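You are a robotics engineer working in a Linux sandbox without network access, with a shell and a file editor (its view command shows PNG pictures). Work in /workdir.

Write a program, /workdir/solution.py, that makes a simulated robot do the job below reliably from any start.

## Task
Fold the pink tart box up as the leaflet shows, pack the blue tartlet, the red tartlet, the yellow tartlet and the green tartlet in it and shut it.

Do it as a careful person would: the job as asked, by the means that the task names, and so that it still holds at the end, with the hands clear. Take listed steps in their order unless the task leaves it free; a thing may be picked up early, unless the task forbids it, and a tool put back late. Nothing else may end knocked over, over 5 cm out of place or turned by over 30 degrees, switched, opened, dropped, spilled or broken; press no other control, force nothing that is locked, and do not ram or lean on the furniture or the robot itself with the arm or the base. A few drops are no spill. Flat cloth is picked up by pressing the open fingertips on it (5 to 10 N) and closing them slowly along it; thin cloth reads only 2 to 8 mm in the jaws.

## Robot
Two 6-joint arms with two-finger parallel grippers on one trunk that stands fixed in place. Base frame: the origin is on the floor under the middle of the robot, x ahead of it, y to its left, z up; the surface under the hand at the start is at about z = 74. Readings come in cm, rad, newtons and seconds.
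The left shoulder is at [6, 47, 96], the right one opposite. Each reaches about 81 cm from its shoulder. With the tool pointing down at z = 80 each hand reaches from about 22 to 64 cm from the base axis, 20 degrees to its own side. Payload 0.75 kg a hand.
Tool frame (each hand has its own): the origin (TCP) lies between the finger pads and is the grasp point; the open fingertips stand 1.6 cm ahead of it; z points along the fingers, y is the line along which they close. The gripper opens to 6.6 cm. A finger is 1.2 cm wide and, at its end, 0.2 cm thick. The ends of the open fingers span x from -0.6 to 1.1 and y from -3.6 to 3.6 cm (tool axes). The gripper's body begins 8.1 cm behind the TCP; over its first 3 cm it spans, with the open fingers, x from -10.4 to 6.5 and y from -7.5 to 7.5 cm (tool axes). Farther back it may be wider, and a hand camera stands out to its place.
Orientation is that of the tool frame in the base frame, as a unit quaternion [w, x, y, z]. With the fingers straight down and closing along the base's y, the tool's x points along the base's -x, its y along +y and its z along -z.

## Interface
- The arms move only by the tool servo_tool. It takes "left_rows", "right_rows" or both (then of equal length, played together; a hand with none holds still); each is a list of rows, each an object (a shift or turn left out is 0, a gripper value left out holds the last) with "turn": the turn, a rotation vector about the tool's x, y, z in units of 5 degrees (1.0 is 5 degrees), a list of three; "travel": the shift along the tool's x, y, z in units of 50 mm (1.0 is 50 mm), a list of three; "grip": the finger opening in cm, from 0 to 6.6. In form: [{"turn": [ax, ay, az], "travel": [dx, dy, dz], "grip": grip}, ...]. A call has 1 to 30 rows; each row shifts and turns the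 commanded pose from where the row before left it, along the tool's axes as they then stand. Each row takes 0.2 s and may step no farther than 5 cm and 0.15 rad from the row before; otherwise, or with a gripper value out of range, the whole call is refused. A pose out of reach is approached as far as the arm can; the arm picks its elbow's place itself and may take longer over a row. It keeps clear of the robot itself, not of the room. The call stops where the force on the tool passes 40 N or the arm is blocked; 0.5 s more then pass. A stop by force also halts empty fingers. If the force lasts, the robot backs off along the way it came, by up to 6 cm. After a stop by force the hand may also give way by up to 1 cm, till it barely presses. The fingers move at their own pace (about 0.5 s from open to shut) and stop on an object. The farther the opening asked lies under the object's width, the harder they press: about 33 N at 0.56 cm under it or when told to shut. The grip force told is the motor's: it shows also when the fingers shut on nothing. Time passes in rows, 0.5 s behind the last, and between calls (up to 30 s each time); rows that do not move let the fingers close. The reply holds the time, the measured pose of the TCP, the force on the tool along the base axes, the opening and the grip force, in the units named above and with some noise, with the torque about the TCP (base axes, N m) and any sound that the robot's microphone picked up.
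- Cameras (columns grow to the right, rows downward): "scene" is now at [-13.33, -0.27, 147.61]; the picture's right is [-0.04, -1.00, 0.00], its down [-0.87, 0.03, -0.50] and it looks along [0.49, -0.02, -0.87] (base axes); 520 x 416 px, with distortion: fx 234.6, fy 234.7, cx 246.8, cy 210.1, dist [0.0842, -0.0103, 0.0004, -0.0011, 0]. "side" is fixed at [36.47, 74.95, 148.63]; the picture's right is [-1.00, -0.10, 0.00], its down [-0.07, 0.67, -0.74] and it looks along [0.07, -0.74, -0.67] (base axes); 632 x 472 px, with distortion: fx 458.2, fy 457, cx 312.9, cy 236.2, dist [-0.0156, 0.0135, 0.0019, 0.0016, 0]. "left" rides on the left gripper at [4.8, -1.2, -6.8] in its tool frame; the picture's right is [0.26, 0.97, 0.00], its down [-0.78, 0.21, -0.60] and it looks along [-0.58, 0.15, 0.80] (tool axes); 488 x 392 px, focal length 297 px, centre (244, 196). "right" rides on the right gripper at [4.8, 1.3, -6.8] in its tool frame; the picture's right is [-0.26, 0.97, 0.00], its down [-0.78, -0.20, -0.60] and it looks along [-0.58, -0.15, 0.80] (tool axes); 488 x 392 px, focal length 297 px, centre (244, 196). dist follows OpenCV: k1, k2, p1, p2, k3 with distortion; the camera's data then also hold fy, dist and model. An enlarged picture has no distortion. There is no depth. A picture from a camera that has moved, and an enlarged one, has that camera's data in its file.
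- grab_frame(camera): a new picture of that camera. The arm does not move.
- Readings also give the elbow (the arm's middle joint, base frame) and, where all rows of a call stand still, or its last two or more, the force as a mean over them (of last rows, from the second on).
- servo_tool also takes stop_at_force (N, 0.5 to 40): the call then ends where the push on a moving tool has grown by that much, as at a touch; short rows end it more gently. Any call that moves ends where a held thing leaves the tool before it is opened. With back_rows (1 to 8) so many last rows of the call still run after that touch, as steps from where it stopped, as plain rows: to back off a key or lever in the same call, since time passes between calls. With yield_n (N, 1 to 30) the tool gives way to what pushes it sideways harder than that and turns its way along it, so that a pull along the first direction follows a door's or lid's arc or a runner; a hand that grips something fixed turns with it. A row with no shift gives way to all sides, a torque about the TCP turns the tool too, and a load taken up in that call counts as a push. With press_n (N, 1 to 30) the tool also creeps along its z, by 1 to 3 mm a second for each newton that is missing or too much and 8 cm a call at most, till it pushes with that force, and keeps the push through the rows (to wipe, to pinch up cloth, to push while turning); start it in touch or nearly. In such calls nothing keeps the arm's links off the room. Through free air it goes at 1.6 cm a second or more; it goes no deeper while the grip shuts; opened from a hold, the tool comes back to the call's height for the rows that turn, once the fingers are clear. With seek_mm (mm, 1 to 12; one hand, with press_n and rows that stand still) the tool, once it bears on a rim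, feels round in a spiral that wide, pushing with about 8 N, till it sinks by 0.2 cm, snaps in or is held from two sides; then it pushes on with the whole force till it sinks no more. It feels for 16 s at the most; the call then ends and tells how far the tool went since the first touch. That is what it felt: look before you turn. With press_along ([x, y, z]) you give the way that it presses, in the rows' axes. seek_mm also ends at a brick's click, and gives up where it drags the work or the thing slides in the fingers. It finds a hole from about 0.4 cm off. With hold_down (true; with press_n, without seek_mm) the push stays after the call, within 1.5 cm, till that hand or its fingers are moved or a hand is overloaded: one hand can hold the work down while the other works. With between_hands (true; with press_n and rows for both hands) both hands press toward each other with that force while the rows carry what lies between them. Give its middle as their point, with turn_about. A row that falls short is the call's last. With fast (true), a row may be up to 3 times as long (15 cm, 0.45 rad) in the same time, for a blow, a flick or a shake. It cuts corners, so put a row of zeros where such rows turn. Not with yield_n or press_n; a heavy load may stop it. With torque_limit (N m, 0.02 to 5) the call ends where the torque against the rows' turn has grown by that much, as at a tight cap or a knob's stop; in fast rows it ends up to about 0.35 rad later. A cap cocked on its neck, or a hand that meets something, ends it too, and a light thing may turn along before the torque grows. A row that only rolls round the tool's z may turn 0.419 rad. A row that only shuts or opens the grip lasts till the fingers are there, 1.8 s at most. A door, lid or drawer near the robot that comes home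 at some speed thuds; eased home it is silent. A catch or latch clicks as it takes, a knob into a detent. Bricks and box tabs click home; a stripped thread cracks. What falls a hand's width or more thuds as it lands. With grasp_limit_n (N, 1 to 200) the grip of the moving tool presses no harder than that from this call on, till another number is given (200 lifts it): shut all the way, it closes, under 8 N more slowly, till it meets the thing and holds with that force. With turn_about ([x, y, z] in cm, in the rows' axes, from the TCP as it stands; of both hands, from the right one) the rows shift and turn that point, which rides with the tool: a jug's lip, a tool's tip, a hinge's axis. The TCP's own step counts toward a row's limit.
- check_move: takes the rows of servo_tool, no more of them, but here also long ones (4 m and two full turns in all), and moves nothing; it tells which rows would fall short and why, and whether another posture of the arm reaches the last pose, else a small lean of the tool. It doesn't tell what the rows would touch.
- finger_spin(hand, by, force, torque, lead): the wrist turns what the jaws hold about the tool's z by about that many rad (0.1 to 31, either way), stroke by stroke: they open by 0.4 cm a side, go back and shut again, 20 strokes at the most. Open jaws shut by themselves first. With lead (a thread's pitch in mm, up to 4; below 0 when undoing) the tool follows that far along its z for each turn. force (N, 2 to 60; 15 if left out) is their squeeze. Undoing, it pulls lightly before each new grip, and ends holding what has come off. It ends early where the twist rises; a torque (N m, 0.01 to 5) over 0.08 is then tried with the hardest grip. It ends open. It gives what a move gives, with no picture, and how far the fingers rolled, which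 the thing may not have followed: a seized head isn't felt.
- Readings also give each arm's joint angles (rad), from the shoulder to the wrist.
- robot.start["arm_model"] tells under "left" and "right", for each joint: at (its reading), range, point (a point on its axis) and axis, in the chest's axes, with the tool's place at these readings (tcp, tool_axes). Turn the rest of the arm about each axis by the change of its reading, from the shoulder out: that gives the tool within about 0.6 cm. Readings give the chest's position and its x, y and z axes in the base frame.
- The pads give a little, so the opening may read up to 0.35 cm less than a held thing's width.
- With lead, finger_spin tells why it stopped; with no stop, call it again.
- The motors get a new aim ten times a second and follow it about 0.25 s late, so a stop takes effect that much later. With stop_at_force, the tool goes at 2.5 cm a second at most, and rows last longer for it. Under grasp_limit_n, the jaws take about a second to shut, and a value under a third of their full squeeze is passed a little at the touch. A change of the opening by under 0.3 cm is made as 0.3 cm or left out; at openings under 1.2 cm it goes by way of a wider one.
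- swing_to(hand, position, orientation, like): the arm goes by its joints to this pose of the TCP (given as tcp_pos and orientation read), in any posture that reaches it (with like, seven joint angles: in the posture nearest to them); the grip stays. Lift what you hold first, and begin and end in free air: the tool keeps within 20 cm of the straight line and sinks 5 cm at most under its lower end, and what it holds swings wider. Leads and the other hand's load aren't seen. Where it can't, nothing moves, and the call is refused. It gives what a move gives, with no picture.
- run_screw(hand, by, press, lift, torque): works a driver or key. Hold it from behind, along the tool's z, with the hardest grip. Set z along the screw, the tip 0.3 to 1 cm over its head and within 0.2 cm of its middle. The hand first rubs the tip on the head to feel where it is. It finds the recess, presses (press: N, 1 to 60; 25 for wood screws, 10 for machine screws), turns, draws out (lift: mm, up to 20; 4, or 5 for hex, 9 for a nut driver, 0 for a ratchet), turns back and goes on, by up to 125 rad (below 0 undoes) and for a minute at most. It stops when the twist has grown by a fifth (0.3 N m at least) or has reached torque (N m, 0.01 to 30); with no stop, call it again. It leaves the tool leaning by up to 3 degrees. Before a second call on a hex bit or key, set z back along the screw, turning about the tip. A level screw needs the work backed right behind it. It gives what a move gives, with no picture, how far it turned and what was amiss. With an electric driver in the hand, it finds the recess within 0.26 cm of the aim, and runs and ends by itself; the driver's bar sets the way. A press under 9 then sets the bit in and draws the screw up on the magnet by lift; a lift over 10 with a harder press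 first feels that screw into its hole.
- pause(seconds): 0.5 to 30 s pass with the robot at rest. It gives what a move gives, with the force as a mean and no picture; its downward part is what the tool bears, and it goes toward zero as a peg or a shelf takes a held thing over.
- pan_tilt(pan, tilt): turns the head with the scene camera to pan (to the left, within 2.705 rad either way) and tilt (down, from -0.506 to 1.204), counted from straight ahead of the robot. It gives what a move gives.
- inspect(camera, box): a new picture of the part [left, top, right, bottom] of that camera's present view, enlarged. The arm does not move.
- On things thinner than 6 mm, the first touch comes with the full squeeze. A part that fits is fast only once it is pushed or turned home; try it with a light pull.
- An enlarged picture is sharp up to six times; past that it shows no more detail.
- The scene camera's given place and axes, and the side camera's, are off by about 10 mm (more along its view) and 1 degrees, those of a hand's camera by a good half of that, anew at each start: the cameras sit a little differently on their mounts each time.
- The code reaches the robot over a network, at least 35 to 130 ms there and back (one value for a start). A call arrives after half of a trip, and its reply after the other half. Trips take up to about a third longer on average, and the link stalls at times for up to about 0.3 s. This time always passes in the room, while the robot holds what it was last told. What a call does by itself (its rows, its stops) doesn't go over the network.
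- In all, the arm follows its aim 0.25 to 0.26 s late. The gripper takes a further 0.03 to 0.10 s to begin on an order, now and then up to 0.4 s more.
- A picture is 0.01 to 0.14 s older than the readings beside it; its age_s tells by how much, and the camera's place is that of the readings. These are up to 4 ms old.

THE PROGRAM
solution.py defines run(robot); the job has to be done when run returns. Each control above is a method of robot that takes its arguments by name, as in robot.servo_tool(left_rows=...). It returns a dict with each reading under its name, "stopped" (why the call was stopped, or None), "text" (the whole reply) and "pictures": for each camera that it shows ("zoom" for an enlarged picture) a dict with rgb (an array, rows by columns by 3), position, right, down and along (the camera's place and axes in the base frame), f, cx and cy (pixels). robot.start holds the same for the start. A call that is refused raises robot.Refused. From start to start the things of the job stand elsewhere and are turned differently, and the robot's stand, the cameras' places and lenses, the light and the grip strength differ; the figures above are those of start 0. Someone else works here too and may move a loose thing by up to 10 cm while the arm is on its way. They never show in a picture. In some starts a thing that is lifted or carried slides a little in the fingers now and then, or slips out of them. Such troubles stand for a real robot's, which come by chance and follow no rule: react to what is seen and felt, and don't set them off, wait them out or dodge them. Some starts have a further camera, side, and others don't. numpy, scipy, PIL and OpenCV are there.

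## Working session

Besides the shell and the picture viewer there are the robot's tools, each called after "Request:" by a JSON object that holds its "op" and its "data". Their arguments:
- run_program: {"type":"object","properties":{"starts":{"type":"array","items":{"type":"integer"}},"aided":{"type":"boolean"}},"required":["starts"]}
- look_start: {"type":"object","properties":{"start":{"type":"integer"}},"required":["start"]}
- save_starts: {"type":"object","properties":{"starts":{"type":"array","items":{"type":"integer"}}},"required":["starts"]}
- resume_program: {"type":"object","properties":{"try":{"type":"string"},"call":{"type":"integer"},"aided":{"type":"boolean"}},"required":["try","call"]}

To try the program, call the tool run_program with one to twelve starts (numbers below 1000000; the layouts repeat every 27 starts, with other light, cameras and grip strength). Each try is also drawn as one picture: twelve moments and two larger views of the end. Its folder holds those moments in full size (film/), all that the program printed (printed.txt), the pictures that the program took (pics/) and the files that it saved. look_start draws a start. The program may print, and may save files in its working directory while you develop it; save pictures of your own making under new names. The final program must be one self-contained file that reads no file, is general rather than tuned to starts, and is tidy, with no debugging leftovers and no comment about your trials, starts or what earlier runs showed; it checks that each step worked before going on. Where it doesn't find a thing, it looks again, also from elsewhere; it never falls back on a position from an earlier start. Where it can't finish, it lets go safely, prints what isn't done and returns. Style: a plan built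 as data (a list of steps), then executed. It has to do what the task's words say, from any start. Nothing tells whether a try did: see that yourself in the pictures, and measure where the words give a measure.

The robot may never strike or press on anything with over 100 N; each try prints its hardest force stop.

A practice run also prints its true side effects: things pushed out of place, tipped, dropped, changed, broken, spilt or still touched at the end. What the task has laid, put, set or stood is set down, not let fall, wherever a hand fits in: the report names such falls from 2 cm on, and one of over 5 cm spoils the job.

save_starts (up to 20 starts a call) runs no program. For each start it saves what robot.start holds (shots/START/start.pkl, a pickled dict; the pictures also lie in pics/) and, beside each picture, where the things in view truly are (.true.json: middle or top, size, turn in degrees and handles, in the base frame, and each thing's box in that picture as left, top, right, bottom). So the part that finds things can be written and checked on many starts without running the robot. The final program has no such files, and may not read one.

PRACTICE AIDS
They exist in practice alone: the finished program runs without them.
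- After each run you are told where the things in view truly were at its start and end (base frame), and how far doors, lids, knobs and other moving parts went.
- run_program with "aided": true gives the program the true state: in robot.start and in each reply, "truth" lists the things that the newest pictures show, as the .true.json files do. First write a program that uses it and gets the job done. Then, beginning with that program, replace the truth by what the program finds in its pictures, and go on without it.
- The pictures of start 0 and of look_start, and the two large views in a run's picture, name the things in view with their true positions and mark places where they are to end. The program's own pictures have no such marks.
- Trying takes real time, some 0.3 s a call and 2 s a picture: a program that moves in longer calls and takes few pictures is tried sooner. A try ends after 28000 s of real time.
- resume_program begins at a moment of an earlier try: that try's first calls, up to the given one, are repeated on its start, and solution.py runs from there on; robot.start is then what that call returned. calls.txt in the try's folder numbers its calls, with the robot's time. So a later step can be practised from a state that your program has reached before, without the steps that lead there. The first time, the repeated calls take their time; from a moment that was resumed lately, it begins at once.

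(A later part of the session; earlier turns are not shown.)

Request:
{"op": "run_program", "data": {"starts": [304,317,320,298,299,300,302,303,305,306,307,310], "aided": true}}

```text
start 304: the program ran to its end; ended at 1142 s after 605 calls; force stops 0; side effects: none; picture: runs/061_start304/film.png
truly, at the start (base frame, cm): pink tart box middle [32.3, -4.8, 74.1], turned 168.0 degrees; blue tartlet middle [28.4, 22.9, 75.4], turned -155.0 degrees; pink tart box inside top [32.2, -5.0, 74.3], turned 168.0 degrees; red tartlet middle [56.6, 16.4, 75.4], turned 98.0 degrees; yellow tartlet middle [52.8, -35.3, 75.4], turned -115.0 degrees; green tartlet middle [28.9, -51.6, 75.4], turned -130.0 degrees; pink tart box front wall middle [34.5, 6.0, 74.1], turned to -0.0 degrees (shut 90.0, open 0.0); pink tart box wall top middle [35.2, 9.1, 74.1], turned to -0.0 degrees (shut 90.0, open 0.0); pink tart box inner wall middle [35.8, 12.2, 74.1], turned to -0.0 degrees (shut 90.0, open 0.0); pink tart box right front ear middle [23.7, 8.0, 74.1], turned to -0.0 degrees (shut 90.0, open 0.0); pink tart box left front ear middle [45.2, 3.5, 74.1], turned to -0.0 degrees (shut 90.0, open 0.0); pink tart box right side middle [21.5, -2.5, 74.1], turned to -0.0 degrees (shut 90.0, open 0.0); pink tart box left side middle [43.1, -7.0, 74.1], turned to -0.0 degrees (shut 90.0, open 0.0); pink tart box left lid wing middle [37.5, -28.2, 74.1], turned to 0.0 degrees (shut 90.0, open 0.0); pink tart box left back ear middle [40.8, -17.6, 74.1], turned to 0.0 degrees (shut 90.0, open 0.0); pink tart box lid middle [27.9, -25.9, 74.1], turned to 0.0 degrees (shut 90.0, open 0.0)
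truly, at the end (base frame, cm): pink tart box middle [39.8, 3.8, 74.1], turned 177.0 degrees; blue tartlet middle [42.6, 0.2, 75.7], turned 158.0 degrees; pink tart box inside top [39.8, 3.6, 74.3], turned 177.0 degrees; red tartlet middle [35.8, -0.6, 75.7], turned 172.0 degrees; yellow tartlet middle [43.3, 6.2, 75.7], turned -85.0 degrees; green tartlet middle [36.9, 5.6, 75.7], turned -170.0 degrees; pink tart box wall top middle [40.2, 11.6, 79.8], turned to 92.2 degrees (shut 90.0, open 0.0); pink tart box right front ear middle [35.0, 11.9, 77.0], turned to 89.6 degrees (shut 90.0, open 0.0); pink tart box front wall middle [40.3, 11.9, 77.0], turned to 89.5 degrees (shut 90.0, open 0.0); pink tart box inner wall middle [40.2, 11.2, 77.0], turned to 87.1 degrees (shut 90.0, open 0.0); pink tart box lid flap middle [40.2, 10.8, 76.9], turned to 85.5 degrees (shut 90.0, open 0.0); pink tart box left front ear middle [45.4, 11.3, 77.0], turned to 89.6 degrees (shut 90.0, open 0.0); pink tart box right side middle [31.6, 4.2, 77.0], turned to 89.7 degrees (shut 90.0, open 0.0); pink tart box back wall middle [39.3, -4.5, 77.0], turned to 88.0 degrees (shut 90.0, open 0.0); pink tart box right back ear middle [34.1, -3.7, 77.0], turned to 90.2 degrees (shut 90.0, open 0.0); pink tart box right lid wing middle [32.1, 3.8, 77.3], turned to 90.7 degrees (shut 90.0, open 0.0)
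truly, parts that move: pink tart box front wall turns from 90 (shut) to 0 (open) degrees: -0 at the start, -0.2 to 90.5 on the way, 89.5 at the end; pink tart box wall top turns from 90 (shut) to 0 (open) degrees: -0 at the start, -2.1 to 94.1 on the way, 92.2 at the end; pink tart box inner wall turns from 90 (shut) to 0 (open) degrees: -0 at the start, -0 to 135.5 on the way, 87.1 at the end; pink tart box right front ear turns from 90 (shut) to 0 (open) degrees: -0 at the start, -70.8 to 158.5 on the way, 89.6 at the end; pink tart box left front ear turns from 90 (shut) to 0 (open) degrees: -0 at the start, -73.1 to 155.3 on the way, 89.6 at the end; pink tart box right side turns from 90 (shut) to 0 (open) degrees: -0 at the start, -0 to 158.7 on the way, 89.7 at the end; pink tart box left side turns from 90 (shut) to 0 (open) degrees: -0 at the start, -0 to 159.4 on the way, 89.7 at the end; pink tart box left lid wing turns from 90 (shut) to 0 (open) degrees: 0 at the start, 0 to 166.6 on the way, 98.3 at the end

start 317: the program ran to its end; ended at 1323 s after 692 calls; force stops 1, the hardest at 46 N; side effects: none; picture: runs/061_start317/film.png
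truly, at the start (base frame, cm): pink tart box middle [27.7, 0.2, 74.1], turned -12.0 degrees; blue tartlet middle [43.9, 37.4, 75.4], turned -78.0 degrees; pink tart box inside top [27.7, 0.4, 74.3], turned -12.0 degrees; red tartlet middle [37.7, 45.2, 75.4], turned 79.0 degrees; yellow tartlet middle [34.5, -32.4, 75.4], turned 144.0 degrees; green tartlet middle [51.7, -22.7, 75.4], turned -15.0 degrees; pink tart box right front ear middle [36.3, -12.6, 74.1], turned to -0.0 degrees (shut 90.0, open 0.0); pink tart box right side middle [38.5, -2.0, 74.1], turned to -0.0 degrees (shut 90.0, open 0.0); pink tart box right lid wing middle [41.9, 19.6, 74.1], turned to 0.0 degrees (shut 90.0, open 0.0); pink tart box lid middle [32.1, 21.3, 74.1], turned to 0.0 degrees (shut 90.0, open 0.0); pink tart box front wall middle [25.4, -10.6, 74.1], turned to -0.0 degrees (shut 90.0, open 0.0); pink tart box wall top middle [24.8, -13.7, 74.1], turned to -0.0 degrees (shut 90.0, open 0.0); pink tart box right back ear middle [40.7, 8.5, 74.1], turned to 0.0 degrees (shut 90.0, open 0.0); pink tart box back wall middle [30.0, 11.0, 74.1], turned to -0.0 degrees (shut 90.0, open 0.0); pink tart box inner wall middle [24.1, -16.8, 74.1], turned to -0.0 degrees (shut 90.0, open 0.0); pink tart box lid flap middle [34.2, 31.1, 74.1], turned to 0.0 degrees (shut 90.0, open 0.0)
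truly, at the end (base frame, cm): pink tart box middle [37.8, -3.9, 74.1], turned 1.0 degrees; blue tartlet middle [41.1, -5.3, 75.7], turned -140.0 degrees; pink tart box inside top [37.8, -3.7, 74.3], turned 1.0 degrees; red tartlet middle [34.2, -5.7, 75.7], turned 32.0 degrees; green tartlet middle [34.4, 0.7, 75.7], turned 86.0 degrees; pink tart box wall top middle [38.0, -11.7, 79.8], turned to 93.0 degrees (shut 90.0, open 0.0); pink tart box front wall middle [38.0, -12.0, 77.0], turned to 89.5 degrees (shut 90.0, open 0.0); pink tart box inner wall middle [38.0, -11.3, 77.0], turned to 86.3 degrees (shut 90.0, open 0.0); pink tart box lid flap middle [38.0, -10.9, 77.0], turned to 85.9 degrees (shut 90.0, open 0.0); pink tart box right front ear middle [43.2, -11.6, 77.0], turned to 89.6 degrees (shut 90.0, open 0.0); pink tart box back wall middle [37.6, 4.4, 77.0], turned to 87.9 degrees (shut 90.0, open 0.0); pink tart box left back ear middle [32.4, 3.8, 77.0], turned to 90.0 degrees (shut 90.0, open 0.0); pink tart box lid middle [37.8, -3.2, 79.6], turned to 93.9 degrees (shut 90.0, open 0.0); pink tart box left side middle [29.7, -4.1, 77.0], turned to 89.7 degrees (shut 90.0, open 0.0); pink tart box left lid wing middle [30.0, -3.6, 77.4], turned to 88.3 degrees (shut 90.0, open 0.0); box leaflet middle [63.7, 14.8, 87.3], turned -102.0 degrees
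truly, parts that move: pink tart box right front ear turns from 90 (shut) to 0 (open) degrees: -0 at the start, -70.5 to 154.5 on the way, 89.6 at the end; pink tart box right side turns from 90 (shut) to 0 (open) degrees: -0 at the start, -0 to 158.8 on the way, 90 at the end; pink tart box right lid wing turns from 90 (shut) to 0 (open) degrees: 0 at the start, 0 to 162 on the way, 95 at the end; pink tart box lid turns from 90 (shut) to 0 (open) degrees: 0 at the start, -0.2 to 93.9 on the way, 93.9 at the end; pink tart box front wall turns from 90 (shut) to 0 (open) degrees: -0 at the start, -0.2 to 90.5 on the way, 89.5 at the end; pink tart box wall top turns from 90 (shut) to 0 (open) degrees: -0 at the start, -0.7 to 94.2 on the way, 93 at the end; pink tart box right back ear turns from 90 (shut) to 0 (open) degrees: 0 at the start, -70.5 to 155.6 on the way, 89.9 at the end; pink tart box back wall turns from 90 (shut) to 0 (open) degrees: -0 at the start, -0.7 to 90.5 on the way, 87.9 at the end

start 320: the program ran to its end; ended at 1409 s after 731 calls; force stops 2, the hardest at 42 N; side effects: none; picture: runs/061_start320/film.png
truly, at the start (base frame, cm): pink tart box middle [47.2, -3.0, 74.1], turned 21.0 degrees; blue tartlet middle [56.4, 22.4, 75.4], turned 117.0 degrees; pink tart box inside top [47.1, -2.8, 74.3], turned 21.0 degrees; red tartlet middle [58.9, 39.8, 75.4], turned 66.0 degrees; yellow tartlet middle [40.6, -24.2, 75.4], turned -99.0 degrees; green tartlet middle [30.7, -18.7, 75.4], turned 159.0 degrees; pink tart box left side middle [36.9, -6.9, 74.1], turned to -0.0 degrees (shut 90.0, open 0.0); pink tart box left front ear middle [40.7, -16.9, 74.1], turned to -0.0 degrees (shut 90.0, open 0.0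); pink tart box left back ear middle [33.1, 3.2, 74.1], turned to 0.0 degrees (shut 90.0, open 0.0); pink tart box lid flap middle [36.0, 26.5, 74.1], turned to 0.0 degrees (shut 90.0, open 0.0); pink tart box lid middle [39.6, 17.2, 74.1], turned to 0.0 degrees (shut 90.0, open 0.0); pink tart box left lid wing middle [30.2, 14.0, 74.1], turned to 0.0 degrees (shut 90.0, open 0.0); pink tart box front wall middle [51.1, -13.3, 74.1], turned to -0.0 degrees (shut 90.0, open 0.0); pink tart box right lid wing middle [48.7, 21.0, 74.1], turned to 0.0 degrees (shut 90.0, open 0.0); pink tart box wall top middle [52.2, -16.3, 74.1], turned to -0.0 degrees (shut 90.0, open 0.0); pink tart box back wall middle [43.3, 7.3, 74.1], turned to -0.0 degrees (shut 90.0, open 0.0)
truly, at the end (base frame, cm): pink tart box middle [40.1, -5.3, 74.1], turned 2.0 degrees; blue tartlet middle [43.2, -6.8, 75.7], turned 48.0 degrees; pink tart box inside top [40.1, -5.1, 74.3], turned 2.0 degrees; red tartlet middle [36.7, -7.1, 75.7], turned 54.0 degrees; yellow tartlet middle [43.0, -0.4, 75.7], turned -79.0 degrees; green tartlet middle [36.8, -1.0, 75.7], turned -152.0 degrees; pink tart box wall top middle [40.4, -13.1, 79.8], turned to 93.4 degrees (shut 90.0, open 0.0); pink tart box left front ear middle [35.2, -13.3, 77.0], turned to 89.6 degrees (shut 90.0, open 0.0); pink tart box front wall middle [40.4, -13.5, 77.0], turned to 89.5 degrees (shut 90.0, open 0.0); pink tart box inner wall middle [40.4, -12.8, 77.0], turned to 85.9 degrees (shut 90.0, open 0.0); pink tart box lid flap middle [40.4, -12.3, 76.8], turned to 85.3 degrees (shut 90.0, open 0.0); pink tart box right front ear middle [45.6, -12.9, 77.0], turned to 89.6 degrees (shut 90.0, open 0.0); pink tart box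 left side middle [31.9, -5.6, 77.0], turned to 89.8 degrees (shut 90.0, open 0.0); pink tart box left lid wing middle [32.4, -5.1, 77.3], turned to 89.5 degrees (shut 90.0, open 0.0); pink tart box lid middle [40.1, -4.6, 79.5], turned to 94.5 degrees (shut 90.0, open 0.0); pink tart box back wall middle [39.8, 3.0, 77.0], turned to 88.0 degrees (shut 90.0, open 0.0)
truly, parts that move: pink tart box left side turns from 90 (shut) to 0 (open) degrees: -0 at the start, -0 to 148.5 on the way, 89.8 at the end; pink tart box left front ear turns from 90 (shut) to 0 (open) degrees: -0 at the start, -34.6 to 154.5 on the way, 89.6 at the end; pink tart box left back ear turns from 90 (shut) to 0 (open) degrees: 0 at the start, -34.5 to 156.9 on the way, 89.9 at the end; pink tart box lid flap turns from 90 (shut) to 0 (open) degrees: 0 at the start, 0 to 127.7 on the way, 85.3 at the end; pink tart box lid turns from 90 (shut) to 0 (open) degrees: 0 at the start, -0.3 to 94.6 on the way, 94.5 at the end; pink tart box left lid wing turns from 90 (shut) to 0 (open) degrees: 0 at the start, 0 to 160.9 on the way, 89.5 at the end; pink tart box front wall turns from 90 (shut) to 0 (open) degrees: -0 at the start, -0.1 to 90.6 on the way, 89.5 at the end; pink tart box right lid wing turns from 90 (shut) to 0 (open) degrees: 0 at the start, 0 to 164.6 on the way, 96.6 at the end

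start 298: the program ran to its end; ended at 1279 s after 642 calls; force stops 0; side effects: none; picture: runs/061_start298/film.png
truly, at the start (base frame, cm): pink tart box middle [40.1, -1.3, 74.1], turned -14.0 degrees; blue tartlet middle [33.8, 50.8, 75.4], turned -109.0 degrees; pink tart box inside top [40.1, -1.1, 74.3], turned -14.0 degrees; red tartlet middle [49.9, 40.7, 75.4], turned -149.0 degrees; yellow tartlet middle [58.0, -27.2, 75.4], turned -144.0 degrees; green tartlet middle [35.5, -32.6, 75.4], turned -6.0 degrees; pink tart box left lid wing middle [35.7, 22.3, 74.1], turned to 0.0 degrees (shut 90.0, open 0.0); pink tart box lid middle [45.3, 19.6, 74.1], turned to 0.0 degrees (shut 90.0, open 0.0); pink tart box left back ear middle [32.0, 11.8, 74.1], turned to 0.0 degrees (shut 90.0, open 0.0); pink tart box back wall middle [42.7, 9.4, 74.1], turned to -0.0 degrees (shut 90.0, open 0.0); pink tart box front wall middle [37.4, -12.0, 74.1], turned to -0.0 degrees (shut 90.0, open 0.0); pink tart box wall top middle [36.7, -15.1, 74.1], turned to -0.0 degrees (shut 90.0, open 0.0); pink tart box left front ear middle [26.8, -9.1, 74.1], turned to -0.0 degrees (shut 90.0, open 0.0); pink tart box lid flap middle [47.7, 29.3, 74.1], turned to 0.0 degrees (shut 90.0, open 0.0); pink tart box inner wall middle [35.9, -18.2, 74.1], turned to -0.0 degrees (shut 90.0, open 0.0); pink tart box right lid wing middle [55.0, 17.5, 74.1], turned to 0.0 degrees (shut 90.0, open 0.0)
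truly, at the end (base frame, cm): pink tart box middle [39.5, -3.6, 74.1], turned 1.0 degrees; blue tartlet middle [43.0, -5.9, 75.7], turned 140.0 degrees; pink tart box inside top [39.5, -3.4, 74.3], turned 1.0 degrees; red tartlet middle [36.8, -6.0, 75.7], turned -170.0 degrees; yellow tartlet middle [42.8, 0.7, 75.7], turned -110.0 degrees; green tartlet middle [36.1, 0.6, 75.7], turned 66.0 degrees; pink tart box wall top middle [39.7, -11.4, 79.8], turned to 92.5 degrees (shut 90.0, open 0.0); pink tart box left front ear middle [34.5, -11.6, 77.0], turned to 89.6 degrees (shut 90.0, open 0.0); pink tart box front wall middle [39.7, -11.8, 77.0], turned to 89.5 degrees (shut 90.0, open 0.0); pink tart box inner wall middle [39.7, -11.0, 77.0], turned to 86.8 degrees (shut 90.0, open 0.0); pink tart box lid flap middle [39.7, -10.6, 77.0], turned to 86.0 degrees (shut 90.0, open 0.0); pink tart box right front ear middle [44.9, -11.3, 77.0], turned to 89.6 degrees (shut 90.0, open 0.0); pink tart box left side middle [31.4, -3.8, 77.0], turned to 89.7 degrees (shut 90.0, open 0.0); pink tart box left lid wing middle [31.8, -3.3, 77.4], turned to 89.1 degrees (shut 90.0, open 0.0); pink tart box lid middle [39.5, -2.9, 79.6], turned to 93.8 degrees (shut 90.0, open 0.0); pink tart box left back ear middle [34.1, 4.1, 77.0], turned to 90.1 degrees (shut 90.0, open 0.0)
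truly, parts that move: pink tart box left lid wing turns from 90 (shut) to 0 (open) degrees: 0 at the start, 0 to 172 on the way, 89.1 at the end; pink tart box lid turns from 90 (shut) to 0 (open) degrees: 0 at the start, -0.4 to 93.8 on the way, 93.8 at the end; pink tart box left back ear turns from 90 (shut) to 0 (open) degrees: 0 at the start, -55.2 to 157.1 on the way, 90.1 at the end; pink tart box back wall turns from 90 (shut) to 0 (open) degrees: -0 at the start, -0.1 to 90.5 on the way, 87.9 at the end; pink tart box front wall turns from 90 (shut) to 0 (open) degrees: -0 at the start, -0.2 to 90.5 on the way, 89.5 at the end; pink tart box wall top turns from 90 (shut) to 0 (open) degrees: -0 at the start, -2.5 to 94.1 on the way, 92.5 at the end; pink tart box left front ear turns from 90 (shut) to 0 (open) degrees: -0 at the start, -55.2 to 155.3 on the way, 89.6 at the end; pink tart box lid flap turns from 90 (shut) to 0 (open) degrees: 0 at the start, 0 to 120.9 on the way, 86 at the end

start 299: the program ran to its end; ended at 1188 s after 643 calls; force stops 0; side effects: none; picture: runs/061_start299/film.png
truly, at the start (base frame, cm): pink tart box middle [45.0, 8.9, 74.1], turned -35.0 degrees; blue tartlet middle [37.8, 38.3, 75.4], turned 127.0 degrees; pink tart box inside top [45.1, 9.1, 74.3], turned -35.0 degrees; red tartlet middle [56.2, 46.1, 75.4], turned -152.0 degrees; yellow tartlet middle [32.4, -28.7, 75.4], turned -178.0 degrees; green tartlet middle [47.2, -22.0, 75.4], turned -22.0 degrees; pink tart box inner wall middle [35.1, -5.3, 74.1], turned to -0.0 degrees (shut 90.0, open 0.0); pink tart box wall top middle [36.9, -2.7, 74.1], turned to -0.0 degrees (shut 90.0, open 0.0); pink tart box front wall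 middle [38.7, -0.1, 74.1], turned to -0.0 degrees (shut 90.0, open 0.0); pink tart box left front ear middle [29.9, 6.4, 74.1], turned to -0.0 degrees (shut 90.0, open 0.0); pink tart box right front ear middle [47.9, -6.2, 74.1], turned to -0.0 degrees (shut 90.0, open 0.0); pink tart box left back ear middle [42.2, 24.0, 74.1], turned to 0.0 degrees (shut 90.0, open 0.0); pink tart box left lid wing middle [49.4, 32.5, 74.1], turned to 0.0 degrees (shut 90.0, open 0.0); pink tart box left side middle [36.0, 15.2, 74.1], turned to -0.0 degrees (shut 90.0, open 0.0); pink tart box back wall middle [51.3, 18.0, 74.1], turned to -0.0 degrees (shut 90.0, open 0.0); pink tart box right side middle [54.1, 2.6, 74.1], turned to -0.0 degrees (shut 90.0, open 0.0)
truly, at the end (base frame, cm): pink tart box middle [40.0, -3.9, 74.1], turned 3.0 degrees; blue tartlet middle [43.1, -5.5, 75.7], turned 36.0 degrees; pink tart box inside top [40.0, -3.7, 74.3], turned 3.0 degrees; red tartlet middle [36.4, -6.0, 75.7], turned -171.0 degrees; yellow tartlet middle [36.6, 0.0, 75.7], turned -125.0 degrees; green tartlet middle [42.8, 0.5, 75.7], turned -1.0 degrees; pink tart box wall top middle [40.4, -11.7, 79.8], turned to 90.6 degrees (shut 90.0, open 0.0); pink tart box left front ear middle [35.2, -12.0, 77.0], turned to 89.6 degrees (shut 90.0, open 0.0); pink tart box front wall middle [40.4, -12.0, 77.0], turned to 89.5 degrees (shut 90.0, open 0.0); pink tart box inner wall middle [40.4, -11.3, 77.0], turned to 88.7 degrees (shut 90.0, open 0.0); pink tart box lid flap middle [40.4, -10.9, 76.9], turned to 85.6 degrees (shut 90.0, open 0.0); pink tart box right front ear middle [45.6, -11.4, 77.0], turned to 89.6 degrees (shut 90.0, open 0.0); pink tart box back wall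 middle [39.5, 4.4, 77.0], turned to 87.9 degrees (shut 90.0, open 0.0); pink tart box left back ear middle [34.3, 3.7, 77.0], turned to 89.5 degrees (shut 90.0, open 0.0); pink tart box left side middle [31.8, -4.3, 77.0], turned to 89.7 degrees (shut 90.0, open 0.0); pink tart box left lid wing middle [32.3, -3.8, 77.3], turned to 90.3 degrees (shut 90.0, open 0.0)
truly, parts that move: pink tart box inner wall turns from 90 (shut) to 0 (open) degrees: -0 at the start, -0 to 131.7 on the way, 88.7 at the end; pink tart box wall top turns from 90 (shut) to 0 (open) degrees: -0 at the start, -2.6 to 92.3 on the way, 90.6 at the end; pink tart box front wall turns from 90 (shut) to 0 (open) degrees: -0 at the start, -0.2 to 90.5 on the way, 89.5 at the end; pink tart box left front ear turns from 90 (shut) to 0 (open) degrees: -0 at the start, -63 to 155.4 on the way, 89.6 at the end; pink tart box right front ear turns from 90 (shut) to 0 (open) degrees: -0 at the start, -69.3 to 156.2 on the way, 89.6 at the end; pink tart box left back ear turns from 90 (shut) to 0 (open) degrees: 0 at the start, -63 to 151.6 on the way, 89.5 at the end; pink tart box left lid wing turns from 90 (shut) to 0 (open) degrees: 0 at the start, 0 to 163.8 on the way, 90.3 at the end; pink tart box left side turns from 90 (shut) to 0 (open) degrees: -0 at the start, -0 to 156.4 on the way, 89.7 at the end

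start 300: the program ran to its end; ended at 1170 s after 587 calls; force stops 0; side effects: none; picture: runs/061_start300/film.png
truly, at the start (base frame, cm): pink tart box middle [45.4, -3.6, 74.1], turned 6.0 degrees; blue tartlet middle [52.4, 38.6, 75.4], turned -179.0 degrees; pink tart box inside top [45.4, -3.4, 74.3], turned 6.0 degrees; red tartlet middle [63.2, 35.9, 75.4], turned 110.0 degrees; yellow tartlet middle [67.1, -30.8, 75.4], turned -153.0 degrees; green tartlet middle [35.6, -34.9, 75.4], turned 57.0 degrees; pink tart box left front ear middle [35.7, -15.5, 74.1], turned to -0.0 degrees (shut 90.0, open 0.0); pink tart box left lid wing middle [33.3, 17.1, 74.1], turned to 0.0 degrees (shut 90.0, open 0.0); pink tart box lid middle [43.1, 17.8, 74.1], turned to 0.0 degrees (shut 90.0, open 0.0); pink tart box left side middle [34.5, -4.8, 74.1], turned to -0.0 degrees (shut 90.0, open 0.0); pink tart box lid flap middle [42.1, 27.8, 74.1], turned to 0.0 degrees (shut 90.0, open 0.0); pink tart box back wall middle [44.3, 7.4, 74.1], turned to -0.0 degrees (shut 90.0, open 0.0); pink tart box left back ear middle [33.4, 5.9, 74.1], turned to 0.0 degrees (shut 90.0, open 0.0); pink tart box front wall middle [46.6, -14.5, 74.1], turned to -0.0 degrees (shut 90.0, open 0.0); pink tart box wall top middle [47.0, -17.7, 74.1], turned to -0.0 degrees (shut 90.0, open 0.0); pink tart box right lid wing middle [52.9, 19.2, 74.1], turned to 0.0 degrees (shut 90.0, open 0.0)
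truly, at the end (base frame, cm): pink tart box middle [39.5, -4.1, 74.1], turned -2.0 degrees; blue tartlet middle [36.3, -6.0, 75.7], turned 158.0 degrees; pink tart box inside top [39.5, -3.9, 74.3], turned -2.0 degrees; red tartlet middle [42.3, -5.7, 75.7], turned 74.0 degrees; yellow tartlet middle [42.8, 0.0, 75.7], turned -116.0 degrees; green tartlet middle [36.5, 0.4, 75.7], turned 122.0 degrees; pink tart box wall top middle [39.3, -11.9, 79.8], turned to 92.5 degrees (shut 90.0, open 0.0); pink tart box left front ear middle [34.1, -11.8, 77.0], turned to 89.6 degrees (shut 90.0, open 0.0); pink tart box front wall middle [39.2, -12.3, 77.0], turned to 89.5 degrees (shut 90.0, open 0.0); pink tart box inner wall middle [39.3, -11.6, 77.0], turned to 86.8 degrees (shut 90.0, open 0.0); pink tart box lid flap middle [39.3, -11.1, 76.8], turned to 85.3 degrees (shut 90.0, open 0.0); pink tart box right front ear middle [44.5, -12.1, 77.0], turned to 89.6 degrees (shut 90.0, open 0.0); pink tart box lid middle [39.5, -3.4, 79.5], turned to 94.5 degrees (shut 90.0, open 0.0); pink tart box left side middle [31.4, -3.8, 77.0], turned to 90.3 degrees (shut 90.0, open 0.0); pink tart box left lid wing middle [31.8, -3.4, 77.3], turned to 90.6 degrees (shut 90.0, open 0.0); pink tart box left back ear middle [34.6, 3.9, 77.0], turned to 90.0 degrees (shut 90.0, open 0.0)
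truly, parts that move: pink tart box left front ear turns from 90 (shut) to 0 (open) degrees: -0 at the start, -57.6 to 155.4 on the way, 89.6 at the end; pink tart box left lid wing turns from 90 (shut) to 0 (open) degrees: 0 at the start, 0 to 163.3 on the way, 90.6 at the end; pink tart box lid turns from 90 (shut) to 0 (open) degrees: 0 at the start, -0.4 to 94.5 on the way, 94.5 at the end; pink tart box left side turns from 90 (shut) to 0 (open) degrees: -0 at the start, -0 to 154.6 on the way, 90.3 at the end; pink tart box lid flap turns from 90 (shut) to 0 (open) degrees: 0 at the start, 0 to 127.9 on the way, 85.3 at the end; pink tart box back wall turns from 90 (shut) to 0 (open) degrees: -0 at the start, -0.8 to 90.5 on the way, 88 at the end; pink tart box left back ear turns from 90 (shut) to 0 (open) degrees: 0 at the start, -57.6 to 154.6 on the way, 90 at the end; pink tart box front wall turns from 90 (shut) to 0 (open) degrees: -0 at the start, -0.2 to 90.6 on the way, 89.5 at the end

start 302: the program ran to its end; ended at 1104 s after 611 calls; force stops 0; side effects: none; picture: runs/061_start302/film.png
truly, at the start (base frame, cm): pink tart box middle [46.9, 3.8, 74.1], turned 170.0 degrees; blue tartlet middle [35.7, 35.1, 75.4], turned 0.0 degrees; pink tart box inside top [46.9, 3.6, 74.3], turned 170.0 degrees; red tartlet middle [44.4, 37.8, 75.4], turned 57.0 degrees; yellow tartlet middle [40.8, -37.3, 75.4], turned -173.0 degrees; green tartlet middle [68.9, -30.0, 75.4], turned -154.0 degrees; pink tart box right front ear middle [38.0, 16.3, 74.1], turned to -0.0 degrees (shut 90.0, open 0.0); pink tart box inner wall middle [50.0, 20.9, 74.1], turned to -0.0 degrees (shut 90.0, open 0.0); pink tart box wall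 top middle [49.4, 17.8, 74.1], turned to -0.0 degrees (shut 90.0, open 0.0); pink tart box front wall middle [48.9, 14.7, 74.1], turned to -0.0 degrees (shut 90.0, open 0.0); pink tart box right lid wing middle [33.4, -16.0, 74.1], turned to 0.0 degrees (shut 90.0, open 0.0); pink tart box right side middle [36.1, 5.7, 74.1], turned to -0.0 degrees (shut 90.0, open 0.0); pink tart box right back ear middle [34.2, -4.9, 74.1], turned to 0.0 degrees (shut 90.0, open 0.0); pink tart box lid middle [43.2, -17.4, 74.1], turned to 0.0 degrees (shut 90.0, open 0.0); pink tart box back wall middle [45.0, -7.0, 74.1], turned to -0.0 degrees (shut 90.0, open 0.0); pink tart box left front ear middle [59.6, 12.5, 74.1], turned to -0.0 degrees (shut 90.0, open 0.0)
truly, at the end (base frame, cm): pink tart box middle [38.4, 4.3, 74.1], turned 178.0 degrees; blue tartlet middle [41.4, 0.0, 75.7], turned -52.0 degrees; pink tart box inside top [38.4, 4.2, 74.3], turned 178.0 degrees; red tartlet middle [35.0, 0.6, 75.7], turned -104.0 degrees; yellow tartlet middle [41.1, 6.1, 75.7], turned -173.0 degrees; green tartlet middle [34.5, 6.5, 75.7], turned -38.0 degrees; pink tart box wall top middle [38.6, 12.2, 79.8], turned to 93.0 degrees (shut 90.0, open 0.0); pink tart box right front ear middle [33.4, 12.3, 77.0], turned to 89.6 degrees (shut 90.0, open 0.0); pink tart box front wall middle [38.6, 12.5, 77.0], turned to 89.5 degrees (shut 90.0, open 0.0); pink tart box inner wall middle [38.6, 11.8, 77.0], turned to 86.2 degrees (shut 90.0, open 0.0); pink tart box lid flap middle [38.6, 11.4, 77.0], turned to 86.2 degrees (shut 90.0, open 0.0); pink tart box left front ear middle [43.8, 12.0, 77.0], turned to 89.6 degrees (shut 90.0, open 0.0); pink tart box right side middle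 [30.3, 4.6, 77.0], turned to 90.1 degrees (shut 90.0, open 0.0); pink tart box right lid wing middle [30.7, 4.1, 77.4], turned to 89.1 degrees (shut 90.0, open 0.0); pink tart box lid middle [38.4, 3.6, 79.6], turned to 93.7 degrees (shut 90.0, open 0.0); pink tart box back wall middle [38.2, -3.9, 77.0], turned to 87.9 degrees (shut 90.0, open 0.0)
truly, parts that move: pink tart box right front ear turns from 90 (shut) to 0 (open) degrees: -0 at the start, -53.4 to 157.1 on the way, 89.6 at the end; pink tart box inner wall turns from 90 (shut) to 0 (open) degrees: -0 at the start, -0 to 137.5 on the way, 86.2 at the end; pink tart box wall top turns from 90 (shut) to 0 (open) degrees: -0 at the start, -2.7 to 94.5 on the way, 93 at the end; pink tart box front wall turns from 90 (shut) to 0 (open) degrees: -0 at the start, -0.2 to 90.5 on the way, 89.5 at the end; pink tart box right lid wing turns from 90 (shut) to 0 (open) degrees: 0 at the start, 0 to 160.8 on the way, 89.1 at the end; pink tart box right side turns from 90 (shut) to 0 (open) degrees: -0 at the start, -0 to 153.3 on the way, 90.1 at the end; pink tart box right back ear turns from 90 (shut) to 0 (open) degrees: 0 at the start, -53.3 to 154.8 on the way, 90 at the end; pink tart box lid turns from 90 (shut) to 0 (open) degrees: 0 at the start, -0.4 to 93.7 on the way, 93.7 at the end

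start 303: the program ran to its end; ended at 1356 s after 691 calls; force stops 0; side effects: none; picture: runs/061_start303/film.png
truly, at the start (base frame, cm): pink tart box middle [41.7, 8.2, 74.1], turned 31.0 degrees; blue tartlet middle [44.3, 40.7, 75.4], turned 88.0 degrees; pink tart box inside top [41.6, 8.3, 74.3], turned 31.0 degrees; red tartlet middle [46.6, 50.9, 75.4], turned 143.0 degrees; yellow tartlet middle [49.5, -25.4, 75.4], turned -178.0 degrees; green tartlet middle [57.3, -12.8, 75.4], turned 0.0 degrees; pink tart box left side middle [32.2, 2.6, 74.1], turned to -0.0 degrees (shut 90.0, open 0.0); pink tart box left front ear middle [37.8, -6.7, 74.1], turned to -0.0 degrees (shut 90.0, open 0.0); pink tart box left back ear middle [26.8, 11.8, 74.1], turned to 0.0 degrees (shut 90.0, open 0.0); pink tart box front wall middle [47.4, -1.3, 74.1], turned to -0.0 degrees (shut 90.0, open 0.0); pink tart box wall top middle [49.0, -4.0, 74.1], turned to -0.0 degrees (shut 90.0, open 0.0); pink tart box back wall middle [36.1, 17.7, 74.1], turned to -0.0 degrees (shut 90.0, open 0.0); pink tart box inner wall middle [50.6, -6.7, 74.1], turned to -0.0 degrees (shut 90.0, open 0.0); pink tart box left lid wing middle [22.0, 21.9, 74.1], turned to 0.0 degrees (shut 90.0, open 0.0); pink tart box lid middle [30.7, 26.7, 74.1], turned to -0.0 degrees (shut 90.0, open 0.0); pink tart box right side middle [51.2, 13.8, 74.1], turned to -0.0 degrees (shut 90.0, open 0.0)
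truly, at the end (base frame, cm): pink tart box middle [39.1, -3.0, 74.1], turned -1.0 degrees; blue tartlet middle [35.6, -4.4, 75.7], turned 68.0 degrees; pink tart box inside top [39.1, -2.9, 74.3], turned -1.0 degrees; red tartlet middle [42.1, -4.7, 75.7], turned 43.0 degrees; yellow tartlet middle [42.3, 1.6, 75.7], turned -151.0 degrees; green tartlet middle [35.6, 1.8, 75.7], turned 100.0 degrees; pink tart box wall top middle [38.9, -10.9, 79.9], turned to 88.3 degrees (shut 90.0, open 0.0); pink tart box left front ear middle [33.7, -10.8, 77.0], turned to 89.6 degrees (shut 90.0, open 0.0); pink tart box front wall middle [38.9, -11.2, 77.0], turned to 89.5 degrees (shut 90.0, open 0.0); pink tart box inner wall middle [39.0, -10.5, 77.1], turned to 91.0 degrees (shut 90.0, open 0.0); pink tart box lid flap middle [39.0, -10.1, 76.9], turned to 85.6 degrees (shut 90.0, open 0.0); pink tart box right front ear middle [44.2, -11.0, 77.0], turned to 89.6 degrees (shut 90.0, open 0.0); pink tart box left back ear middle [34.1, 4.9, 77.0], turned to 90.0 degrees (shut 90.0, open 0.0); pink tart box back wall middle [39.3, 5.2, 77.0], turned to 88.0 degrees (shut 90.0, open 0.0); pink tart box lid middle [39.1, -2.3, 79.6], turned to 94.2 degrees (shut 90.0, open 0.0); pink tart box left side middle [31.0, -2.9, 77.0], turned to 89.7 degrees (shut 90.0, open 0.0)
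truly, parts that move: pink tart box left side turns from 90 (shut) to 0 (open) degrees: -0 at the start, -0 to 152.3 on the way, 89.7 at the end; pink tart box left front ear turns from 90 (shut) to 0 (open) degrees: -0 at the start, -49.3 to 156.9 on the way, 89.6 at the end; pink tart box left back ear turns from 90 (shut) to 0 (open) degrees: 0 at the start, -49.3 to 154.4 on the way, 90 at the end; pink tart box front wall turns from 90 (shut) to 0 (open) degrees: -0 at the start, -0.2 to 90.5 on the way, 89.5 at the end; pink tart box wall top turns from 90 (shut) to 0 (open) degrees: -0 at the start, -0 to 89.6 on the way, 88.3 at the end; pink tart box back wall turns from 90 (shut) to 0 (open) degrees: -0 at the start, -0.2 to 90.5 on the way, 88 at the end; pink tart box inner wall turns from 90 (shut) to 0 (open) degrees: -0 at the start, -0 to 136.6 on the way, 91 at the end; pink tart box left lid wing turns from 90 (shut) to 0 (open) degrees: 0 at the start, 0 to 157.2 on the way, 89.7 at the end

start 305: the program ran to its end; ended at 1104 s after 563 calls; force stops 0; side effects: none; picture: runs/061_start305/film.png
truly, at the start (base frame, cm): pink tart box middle [36.1, 2.2, 74.1], turned 4.0 degrees; blue tartlet middle [64.8, 24.8, 75.4], turned 25.0 degrees; pink tart box inside top [36.1, 2.4, 74.3], turned 4.0 degrees; red tartlet middle [42.9, 42.2, 75.4], turned 10.0 degrees; yellow tartlet middle [35.4, -35.4, 75.4], turned 98.0 degrees; green tartlet middle [59.4, -38.3, 75.4], turned -27.0 degrees; pink tart box back wall middle [35.4, 13.3, 74.1], turned to -0.0 degrees (shut 90.0, open 0.0); pink tart box left back ear middle [24.4, 12.2, 74.1], turned to 0.0 degrees (shut 90.0, open 0.0); pink tart box lid middle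 [34.6, 23.7, 74.1], turned to 0.0 degrees (shut 90.0, open 0.0); pink tart box right back ear middle [46.3, 13.7, 74.1], turned to 0.0 degrees (shut 90.0, open 0.0); pink tart box left side middle [25.1, 1.5, 74.1], turned to -0.0 degrees (shut 90.0, open 0.0); pink tart box left lid wing middle [24.7, 23.4, 74.1], turned to 0.0 degrees (shut 90.0, open 0.0); pink tart box right side middle [47.1, 3.0, 74.1], turned to -0.0 degrees (shut 90.0, open 0.0); pink tart box right lid wing middle [44.5, 24.7, 74.1], turned to 0.0 degrees (shut 90.0, open 0.0); pink tart box inner wall middle [37.3, -15.1, 74.1], turned to -0.0 degrees (shut 90.0, open 0.0); pink tart box wall top middle [37.1, -11.9, 74.1], turned to -0.0 degrees (shut 90.0, open 0.0)
truly, at the end (base frame, cm): pink tart box middle [40.6, -4.2, 74.1], turned 3.0 degrees; blue tartlet middle [44.3, -5.6, 75.7], turned -10.0 degrees; pink tart box inside top [40.6, -4.0, 74.3], turned 3.0 degrees; red tartlet middle [38.0, -5.9, 75.7], turned -42.0 degrees; yellow tartlet middle [37.3, 0.3, 75.7], turned 172.0 degrees; green tartlet middle [43.7, 0.7, 75.7], turned 14.0 degrees; pink tart box wall top middle [41.0, -12.0, 79.8], turned to 92.5 degrees (shut 90.0, open 0.0); pink tart box left front ear middle [35.8, -12.2, 77.0], turned to 89.6 degrees (shut 90.0, open 0.0); pink tart box front wall middle [41.0, -12.3, 77.0], turned to 89.5 degrees (shut 90.0, open 0.0); pink tart box inner wall middle [41.0, -11.6, 77.0], turned to 86.8 degrees (shut 90.0, open 0.0); pink tart box lid flap middle [41.0, -11.2, 76.9], turned to 85.6 degrees (shut 90.0, open 0.0); pink tart box right front ear middle [46.2, -11.8, 77.0], turned to 89.6 degrees (shut 90.0, open 0.0); pink tart box back wall middle [40.3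, 4.1, 77.0], turned to 87.9 degrees (shut 90.0, open 0.0); pink tart box left back ear middle [35.1, 3.4, 77.0], turned to 90.1 degrees (shut 90.0, open 0.0); pink tart box left side middle [32.5, -4.6, 77.0], turned to 90.2 degrees (shut 90.0, open 0.0); pink tart box left lid wing middle [32.9, -4.1, 77.3], turned to 89.1 degrees (shut 90.0, open 0.0)
truly, parts that move: pink tart box back wall turns from 90 (shut) to 0 (open) degrees: -0 at the start, -0.3 to 90.5 on the way, 87.9 at the end; pink tart box left back ear turns from 90 (shut) to 0 (open) degrees: 0 at the start, -56 to 153.7 on the way, 90.1 at the end; pink tart box lid turns from 90 (shut) to 0 (open) degrees: 0 at the start, -0.3 to 94.2 on the way, 94.2 at the end; pink tart box right back ear turns from 90 (shut) to 0 (open) degrees: 0 at the start, -70 to 156.6 on the way, 89.6 at the end; pink tart box left side turns from 90 (shut) to 0 (open) degrees: -0 at the start, -0 to 154.1 on the way, 90.2 at the end; pink tart box left lid wing turns from 90 (shut) to 0 (open) degrees: 0 at the start, 0 to 162 on the way, 89.1 at the end; pink tart box right side turns from 90 (shut) to 0 (open) degrees: -0 at the start, -0 to 158.5 on the way, 90.5 at the end; pink tart box right lid wing turns from 90 (shut) to 0 (open) degrees: 0 at the start, 0 to 166.6 on the way, 98.4 at the end

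start 306: the program ran to its end; ended at 1187 s after 591 calls; force stops 0; side effects: none; picture: runs/061_start306/film.png
truly, at the start (base frame, cm): pink tart box middle [44.7, -7.7, 74.1], turned 4.0 degrees; blue tartlet middle [33.7, 43.1, 75.4], turned 113.0 degrees; pink tart box inside top [44.7, -7.5, 74.3], turned 4.0 degrees; red tartlet middle [47.9, 47.8, 75.4], turned -178.0 degrees; yellow tartlet middle [51.0, -36.3, 75.4], turned 58.0 degrees; green tartlet middle [31.5, -30.9, 75.4], turned -36.0 degrees; pink tart box left side middle [33.8, -8.6, 74.1], turned to -0.0 degrees (shut 90.0, open 0.0); pink tart box left front ear middle [34.6, -19.3, 74.1], turned to -0.0 degrees (shut 90.0, open 0.0); pink tart box left lid wing middle [33.2, 13.3, 74.1], turned to 0.0 degrees (shut 90.0, open 0.0); pink tart box front wall middle [45.6, -18.7, 74.1], turned to -0.0 degrees (shut 90.0, open 0.0); pink tart box wall top middle [45.8, -21.9, 74.1], turned to -0.0 degrees (shut 90.0, open 0.0); pink tart box left back ear middle [32.9, 2.2, 74.1], turned to 0.0 degrees (shut 90.0, open 0.0); pink tart box lid middle [43.1, 13.7, 74.1], turned to 0.0 degrees (shut 90.0, open 0.0); pink tart box inner wall middle [46.1, -25.0, 74.1], turned to -0.0 degrees (shut 90.0, open 0.0); pink tart box lid flap middle [42.3, 23.7, 74.1], turned to 0.0 degrees (shut 90.0, open 0.0); pink tart box back wall middle [43.9, 3.3, 74.1], turned to -0.0 degrees (shut 90.0, open 0.0)
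truly, at the end (base frame, cm): pink tart box middle [39.1, -3.6, 74.1], turned -2.0 degrees; blue tartlet middle [36.6, -5.2, 75.7], turned 41.0 degrees; pink tart box inside top [39.1, -3.4, 74.3], turned -2.0 degrees; red tartlet middle [42.9, -5.9, 75.7], turned 107.0 degrees; yellow tartlet middle [42.6, 0.2, 75.7], turned 98.0 degrees; green tartlet middle [36.0, 0.9, 75.7], turned 11.0 degrees; pink tart box wall top middle [38.8, -11.4, 79.8], turned to 93.3 degrees (shut 90.0, open 0.0); pink tart box left front ear middle [33.6, -11.2, 77.0], turned to 89.6 degrees (shut 90.0, open 0.0); pink tart box front wall middle [38.8, -11.7, 77.0], turned to 89.5 degrees (shut 90.0, open 0.0); pink tart box inner wall middle [38.8, -11.0, 77.0], turned to 85.9 degrees (shut 90.0, open 0.0); pink tart box lid flap middle [38.8, -10.6, 76.9], turned to 85.7 degrees (shut 90.0, open 0.0); pink tart box right front ear middle [44.0, -11.6, 77.0], turned to 89.6 degrees (shut 90.0, open 0.0); pink tart box left back ear middle [34.2, 4.5, 77.0], turned to 90.1 degrees (shut 90.0, open 0.0); pink tart box lid middle [39.1, -2.8, 79.6], turned to 94.1 degrees (shut 90.0, open 0.0); pink tart box left side middle [30.9, -3.2, 77.0], turned to 90.1 degrees (shut 90.0, open 0.0); pink tart box back wall middle [39.4, 4.7, 77.0], turned to 87.9 degrees (shut 90.0, open 0.0)
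truly, parts that move: pink tart box left side turns from 90 (shut) to 0 (open) degrees: -0 at the start, -0 to 153.9 on the way, 90.1 at the end; pink tart box left front ear turns from 90 (shut) to 0 (open) degrees: -0 at the start, -55.3 to 154.1 on the way, 89.6 at the end; pink tart box left lid wing turns from 90 (shut) to 0 (open) degrees: 0 at the start, 0 to 157.4 on the way, 88.4 at the end; pink tart box front wall turns from 90 (shut) to 0 (open) degrees: -0 at the start, -0.2 to 90.6 on the way, 89.5 at the end; pink tart box wall top turns from 90 (shut) to 0 (open) degrees: -0 at the start, -2 to 94.5 on the way, 93.3 at the end; pink tart box left back ear turns from 90 (shut) to 0 (open) degrees: 0 at the start, -55.2 to 155.2 on the way, 90.1 at the end; pink tart box lid turns from 90 (shut) to 0 (open) degrees: 0 at the start, -0.3 to 94.1 on the way, 94.1 at the end; pink tart box inner wall turns from 90 (shut) to 0 (open) degrees: -0 at the start, -0 to 137.2 on the way, 85.9 at the end

start 307: the program ran to its end; ended at 1385 s after 680 calls; force stops 0; side effects: none; picture: runs/061_start307/film.png
truly, at the start (base frame, cm): pink tart box middle [39.4, 11.0, 74.1], turned -11.0 degrees; blue tartlet middle [32.3, 45.8, 75.4], turned -71.0 degrees; pink tart box inside top [39.4, 11.2, 74.3], turned -11.0 degrees; red tartlet middle [53.0, 52.4, 75.4], turned -57.0 degrees; yellow tartlet middle [26.9, -28.7, 75.4], turned 35.0 degrees; green tartlet middle [39.1, -21.6, 75.4], turned 26.0 degrees; pink tart box left lid wing middle [33.8, 34.3, 74.1], turned to 0.0 degrees (shut 90.0, open 0.0); pink tart box lid middle [43.5, 32.1, 74.1], turned to 0.0 degrees (shut 90.0, open 0.0); pink tart box wall top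 middle [36.7, -3.0, 74.1], turned to -0.0 degrees (shut 90.0, open 0.0); pink tart box front wall middle [37.3, 0.2, 74.1], turned to -0.0 degrees (shut 90.0, open 0.0); pink tart box lid flap middle [45.4, 42.0, 74.1], turned to 0.0 degrees (shut 90.0, open 0.0); pink tart box inner wall middle [36.1, -6.1, 74.1], turned to -0.0 degrees (shut 90.0, open 0.0); pink tart box back wall middle [41.5, 21.8, 74.1], turned to -0.0 degrees (shut 90.0, open 0.0); pink tart box left front ear middle [26.6, 2.5, 74.1], turned to -0.0 degrees (shut 90.0, open 0.0); pink tart box left back ear middle [30.6, 23.6, 74.1], turned to 0.0 degrees (shut 90.0, open 0.0); pink tart box right lid wing middle [53.3, 30.6, 74.1], turned to 0.0 degrees (shut 90.0, open 0.0)
truly, at the end (base frame, cm): pink tart box middle [39.5, -3.3, 74.1], turned 1.0 degrees; blue tartlet middle [42.4, -5.2, 75.7], turned -172.0 degrees; pink tart box inside top [39.5, -3.2, 74.3], turned 1.0 degrees; red tartlet middle [35.7, -5.3, 75.7], turned -82.0 degrees; yellow tartlet middle [42.9, 1.7, 75.7], turned -14.0 degrees; green tartlet middle [36.3, 1.3, 75.7], turned 126.0 degrees; pink tart box wall top middle [39.6, -11.2, 79.9], turned to 89.8 degrees (shut 90.0, open 0.0); pink tart box left front ear middle [34.4, -11.3, 77.0], turned to 89.6 degrees (shut 90.0, open 0.0); pink tart box front wall middle [39.6, -11.5, 77.0], turned to 89.5 degrees (shut 90.0, open 0.0); pink tart box inner wall middle [39.6, -10.8, 77.0], turned to 89.5 degrees (shut 90.0, open 0.0); pink tart box lid flap middle [39.6, -10.3, 76.9], turned to 85.8 degrees (shut 90.0, open 0.0); pink tart box right front ear middle [44.8, -11.1, 77.0], turned to 89.6 degrees (shut 90.0, open 0.0); pink tart box left back ear middle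 [34.1, 4.4, 77.0], turned to 89.5 degrees (shut 90.0, open 0.0); pink tart box back wall middle [39.3, 4.9, 77.0], turned to 87.9 degrees (shut 90.0, open 0.0); pink tart box left side middle [31.3, -3.5, 77.0], turned to 89.7 degrees (shut 90.0, open 0.0); pink tart box left lid wing middle [31.7, -3.1, 77.4], turned to 88.3 degrees (shut 90.0, open 0.0)
truly, parts that move: pink tart box left lid wing turns from 90 (shut) to 0 (open) degrees: 0 at the start, 0 to 157.4 on the way, 88.3 at the end; pink tart box lid turns from 90 (shut) to 0 (open) degrees: 0 at the start, -0.3 to 94.1 on the way, 94.1 at the end; pink tart box wall top turns from 90 (shut) to 0 (open) degrees: -0 at the start, -0 to 91.2 on the way, 89.8 at the end; pink tart box front wall turns from 90 (shut) to 0 (open) degrees: -0 at the start, -0.1 to 90.6 on the way, 89.5 at the end; pink tart box lid flap turns from 90 (shut) to 0 (open) degrees: 0 at the start, 0 to 126.4 on the way, 85.8 at the end; pink tart box inner wall turns from 90 (shut) to 0 (open) degrees: -0 at the start, -0.1 to 136.6 on the way, 89.5 at the end; pink tart box back wall turns from 90 (shut) to 0 (open) degrees: -0 at the start, -0.4 to 90.4 on the way, 87.9 at the end; pink tart box left front ear turns from 90 (shut) to 0 (open) degrees: -0 at the start, -38 to 155.5 on the way, 89.6 at the end

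start 310: the program ran to its end; ended at 1261 s after 652 calls; force stops 0; side effects: none; picture: runs/061_start310/film.png
truly, at the start (base frame, cm): pink tart box middle [46.7, 6.4, 74.1], turned 16.0 degrees; blue tartlet middle [60.2, 31.0, 75.4], turned -148.0 degrees; pink tart box inside top [46.6, 6.6, 74.3], turned 16.0 degrees; red tartlet middle [58.4, 42.4, 75.4], turned -92.0 degrees; yellow tartlet middle [46.5, -28.2, 75.4], turned 152.0 degrees; green tartlet middle [59.5, -26.5, 75.4], turned -55.0 degrees; pink tart box left front ear middle [39.2, -7.0, 74.1], turned to -0.0 degrees (shut 90.0, open 0.0); pink tart box left side middle [36.1, 3.3, 74.1], turned to -0.0 degrees (shut 90.0, open 0.0); pink tart box front wall middle [49.8, -4.2, 74.1], turned to -0.0 degrees (shut 90.0, open 0.0); pink tart box left lid wing middle [31.1, 24.6, 74.1], turned to 0.0 degrees (shut 90.0, open 0.0); pink tart box wall top middle [50.7, -7.2, 74.1], turned to -0.0 degrees (shut 90.0, open 0.0); pink tart box lid middle [40.7, 27.1, 74.1], turned to 0.0 degrees (shut 90.0, open 0.0); pink tart box left back ear middle [33.1, 13.7, 74.1], turned to 0.0 degrees (shut 90.0, open 0.0); pink tart box inner wall middle [51.6, -10.3, 74.1], turned to -0.0 degrees (shut 90.0, open 0.0); pink tart box back wall middle [43.6, 17.0, 74.1], turned to -0.0 degrees (shut 90.0, open 0.0); pink tart box lid flap middle [37.8, 36.7, 74.1], turned to 0.0 degrees (shut 90.0, open 0.0)
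truly, at the end (base frame, cm): pink tart box middle [39.5, -4.4, 74.1], turned 2.0 degrees; blue tartlet middle [42.6, -6.0, 75.7], turned 173.0 degrees; pink tart box inside top [39.5, -4.3, 74.3], turned 2.0 degrees; red tartlet middle [36.5, -6.3, 75.7], turned -107.0 degrees; green tartlet middle [35.7, -0.6, 75.7], turned 62.0 degrees; pink tart box wall top middle [39.8, -12.3, 79.8], turned to 92.7 degrees (shut 90.0, open 0.0); pink tart box left front ear middle [34.6, -12.4, 77.0], turned to 89.6 degrees (shut 90.0, open 0.0); pink tart box front wall middle [39.8, -12.6, 77.0], turned to 89.5 degrees (shut 90.0, open 0.0); pink tart box inner wall middle [39.7, -11.9, 77.0], turned to 86.6 degrees (shut 90.0, open 0.0); pink tart box lid flap middle [39.7, -11.4, 77.1], turned to 86.4 degrees (shut 90.0, open 0.0); pink tart box right front ear middle [44.9, -12.1, 77.0], turned to 89.6 degrees (shut 90.0, open 0.0); pink tart box left side middle [31.4, -4.7, 77.0], turned to 90.3 degrees (shut 90.0, open 0.0); pink tart box left lid wing middle [31.8, -4.2, 77.5], turned to 89.5 degrees (shut 90.0, open 0.0); pink tart box back wall middle [39.3, 3.8, 77.0], turned to 87.9 degrees (shut 90.0, open 0.0); pink tart box left back ear middle [34.1, 3.2, 77.0], turned to 90.0 degrees (shut 90.0, open 0.0); pink tart box lid middle [39.5, -3.7, 79.7], turned to 93.4 degrees (shut 90.0, open 0.0)
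truly, parts that move: pink tart box left front ear turns from 90 (shut) to 0 (open) degrees: -0 at the start, -62.4 to 154 on the way, 89.6 at the end; pink tart box left side turns from 90 (shut) to 0 (open) degrees: -0 at the start, -0 to 156.1 on the way, 90.3 at the end; pink tart box front wall turns from 90 (shut) to 0 (open) degrees: -0 at the start, -0.2 to 90.5 on the way, 89.5 at the end; pink tart box left lid wing turns from 90 (shut) to 0 (open) degrees: 0 at the start, 0 to 165.9 on the way, 89.5 at the end; pink tart box wall top turns from 90 (shut) to 0 (open) degrees: -0 at the start, -0.3 to 94.1 on the way, 92.7 at the end; pink tart box lid turns from 90 (shut) to 0 (open) degrees: 0 at the start, -0.4 to 93.4 on the way, 93.4 at the end; pink tart box left back ear turns from 90 (shut) to 0 (open) degrees: 0 at the start, -62.4 to 155.2 on the way, 90 at the end; pink tart box inner wall turns from 90 (shut) to 0 (open) degrees: -0 at the start, -0 to 139.1 on the way, 86.6 at the end
```

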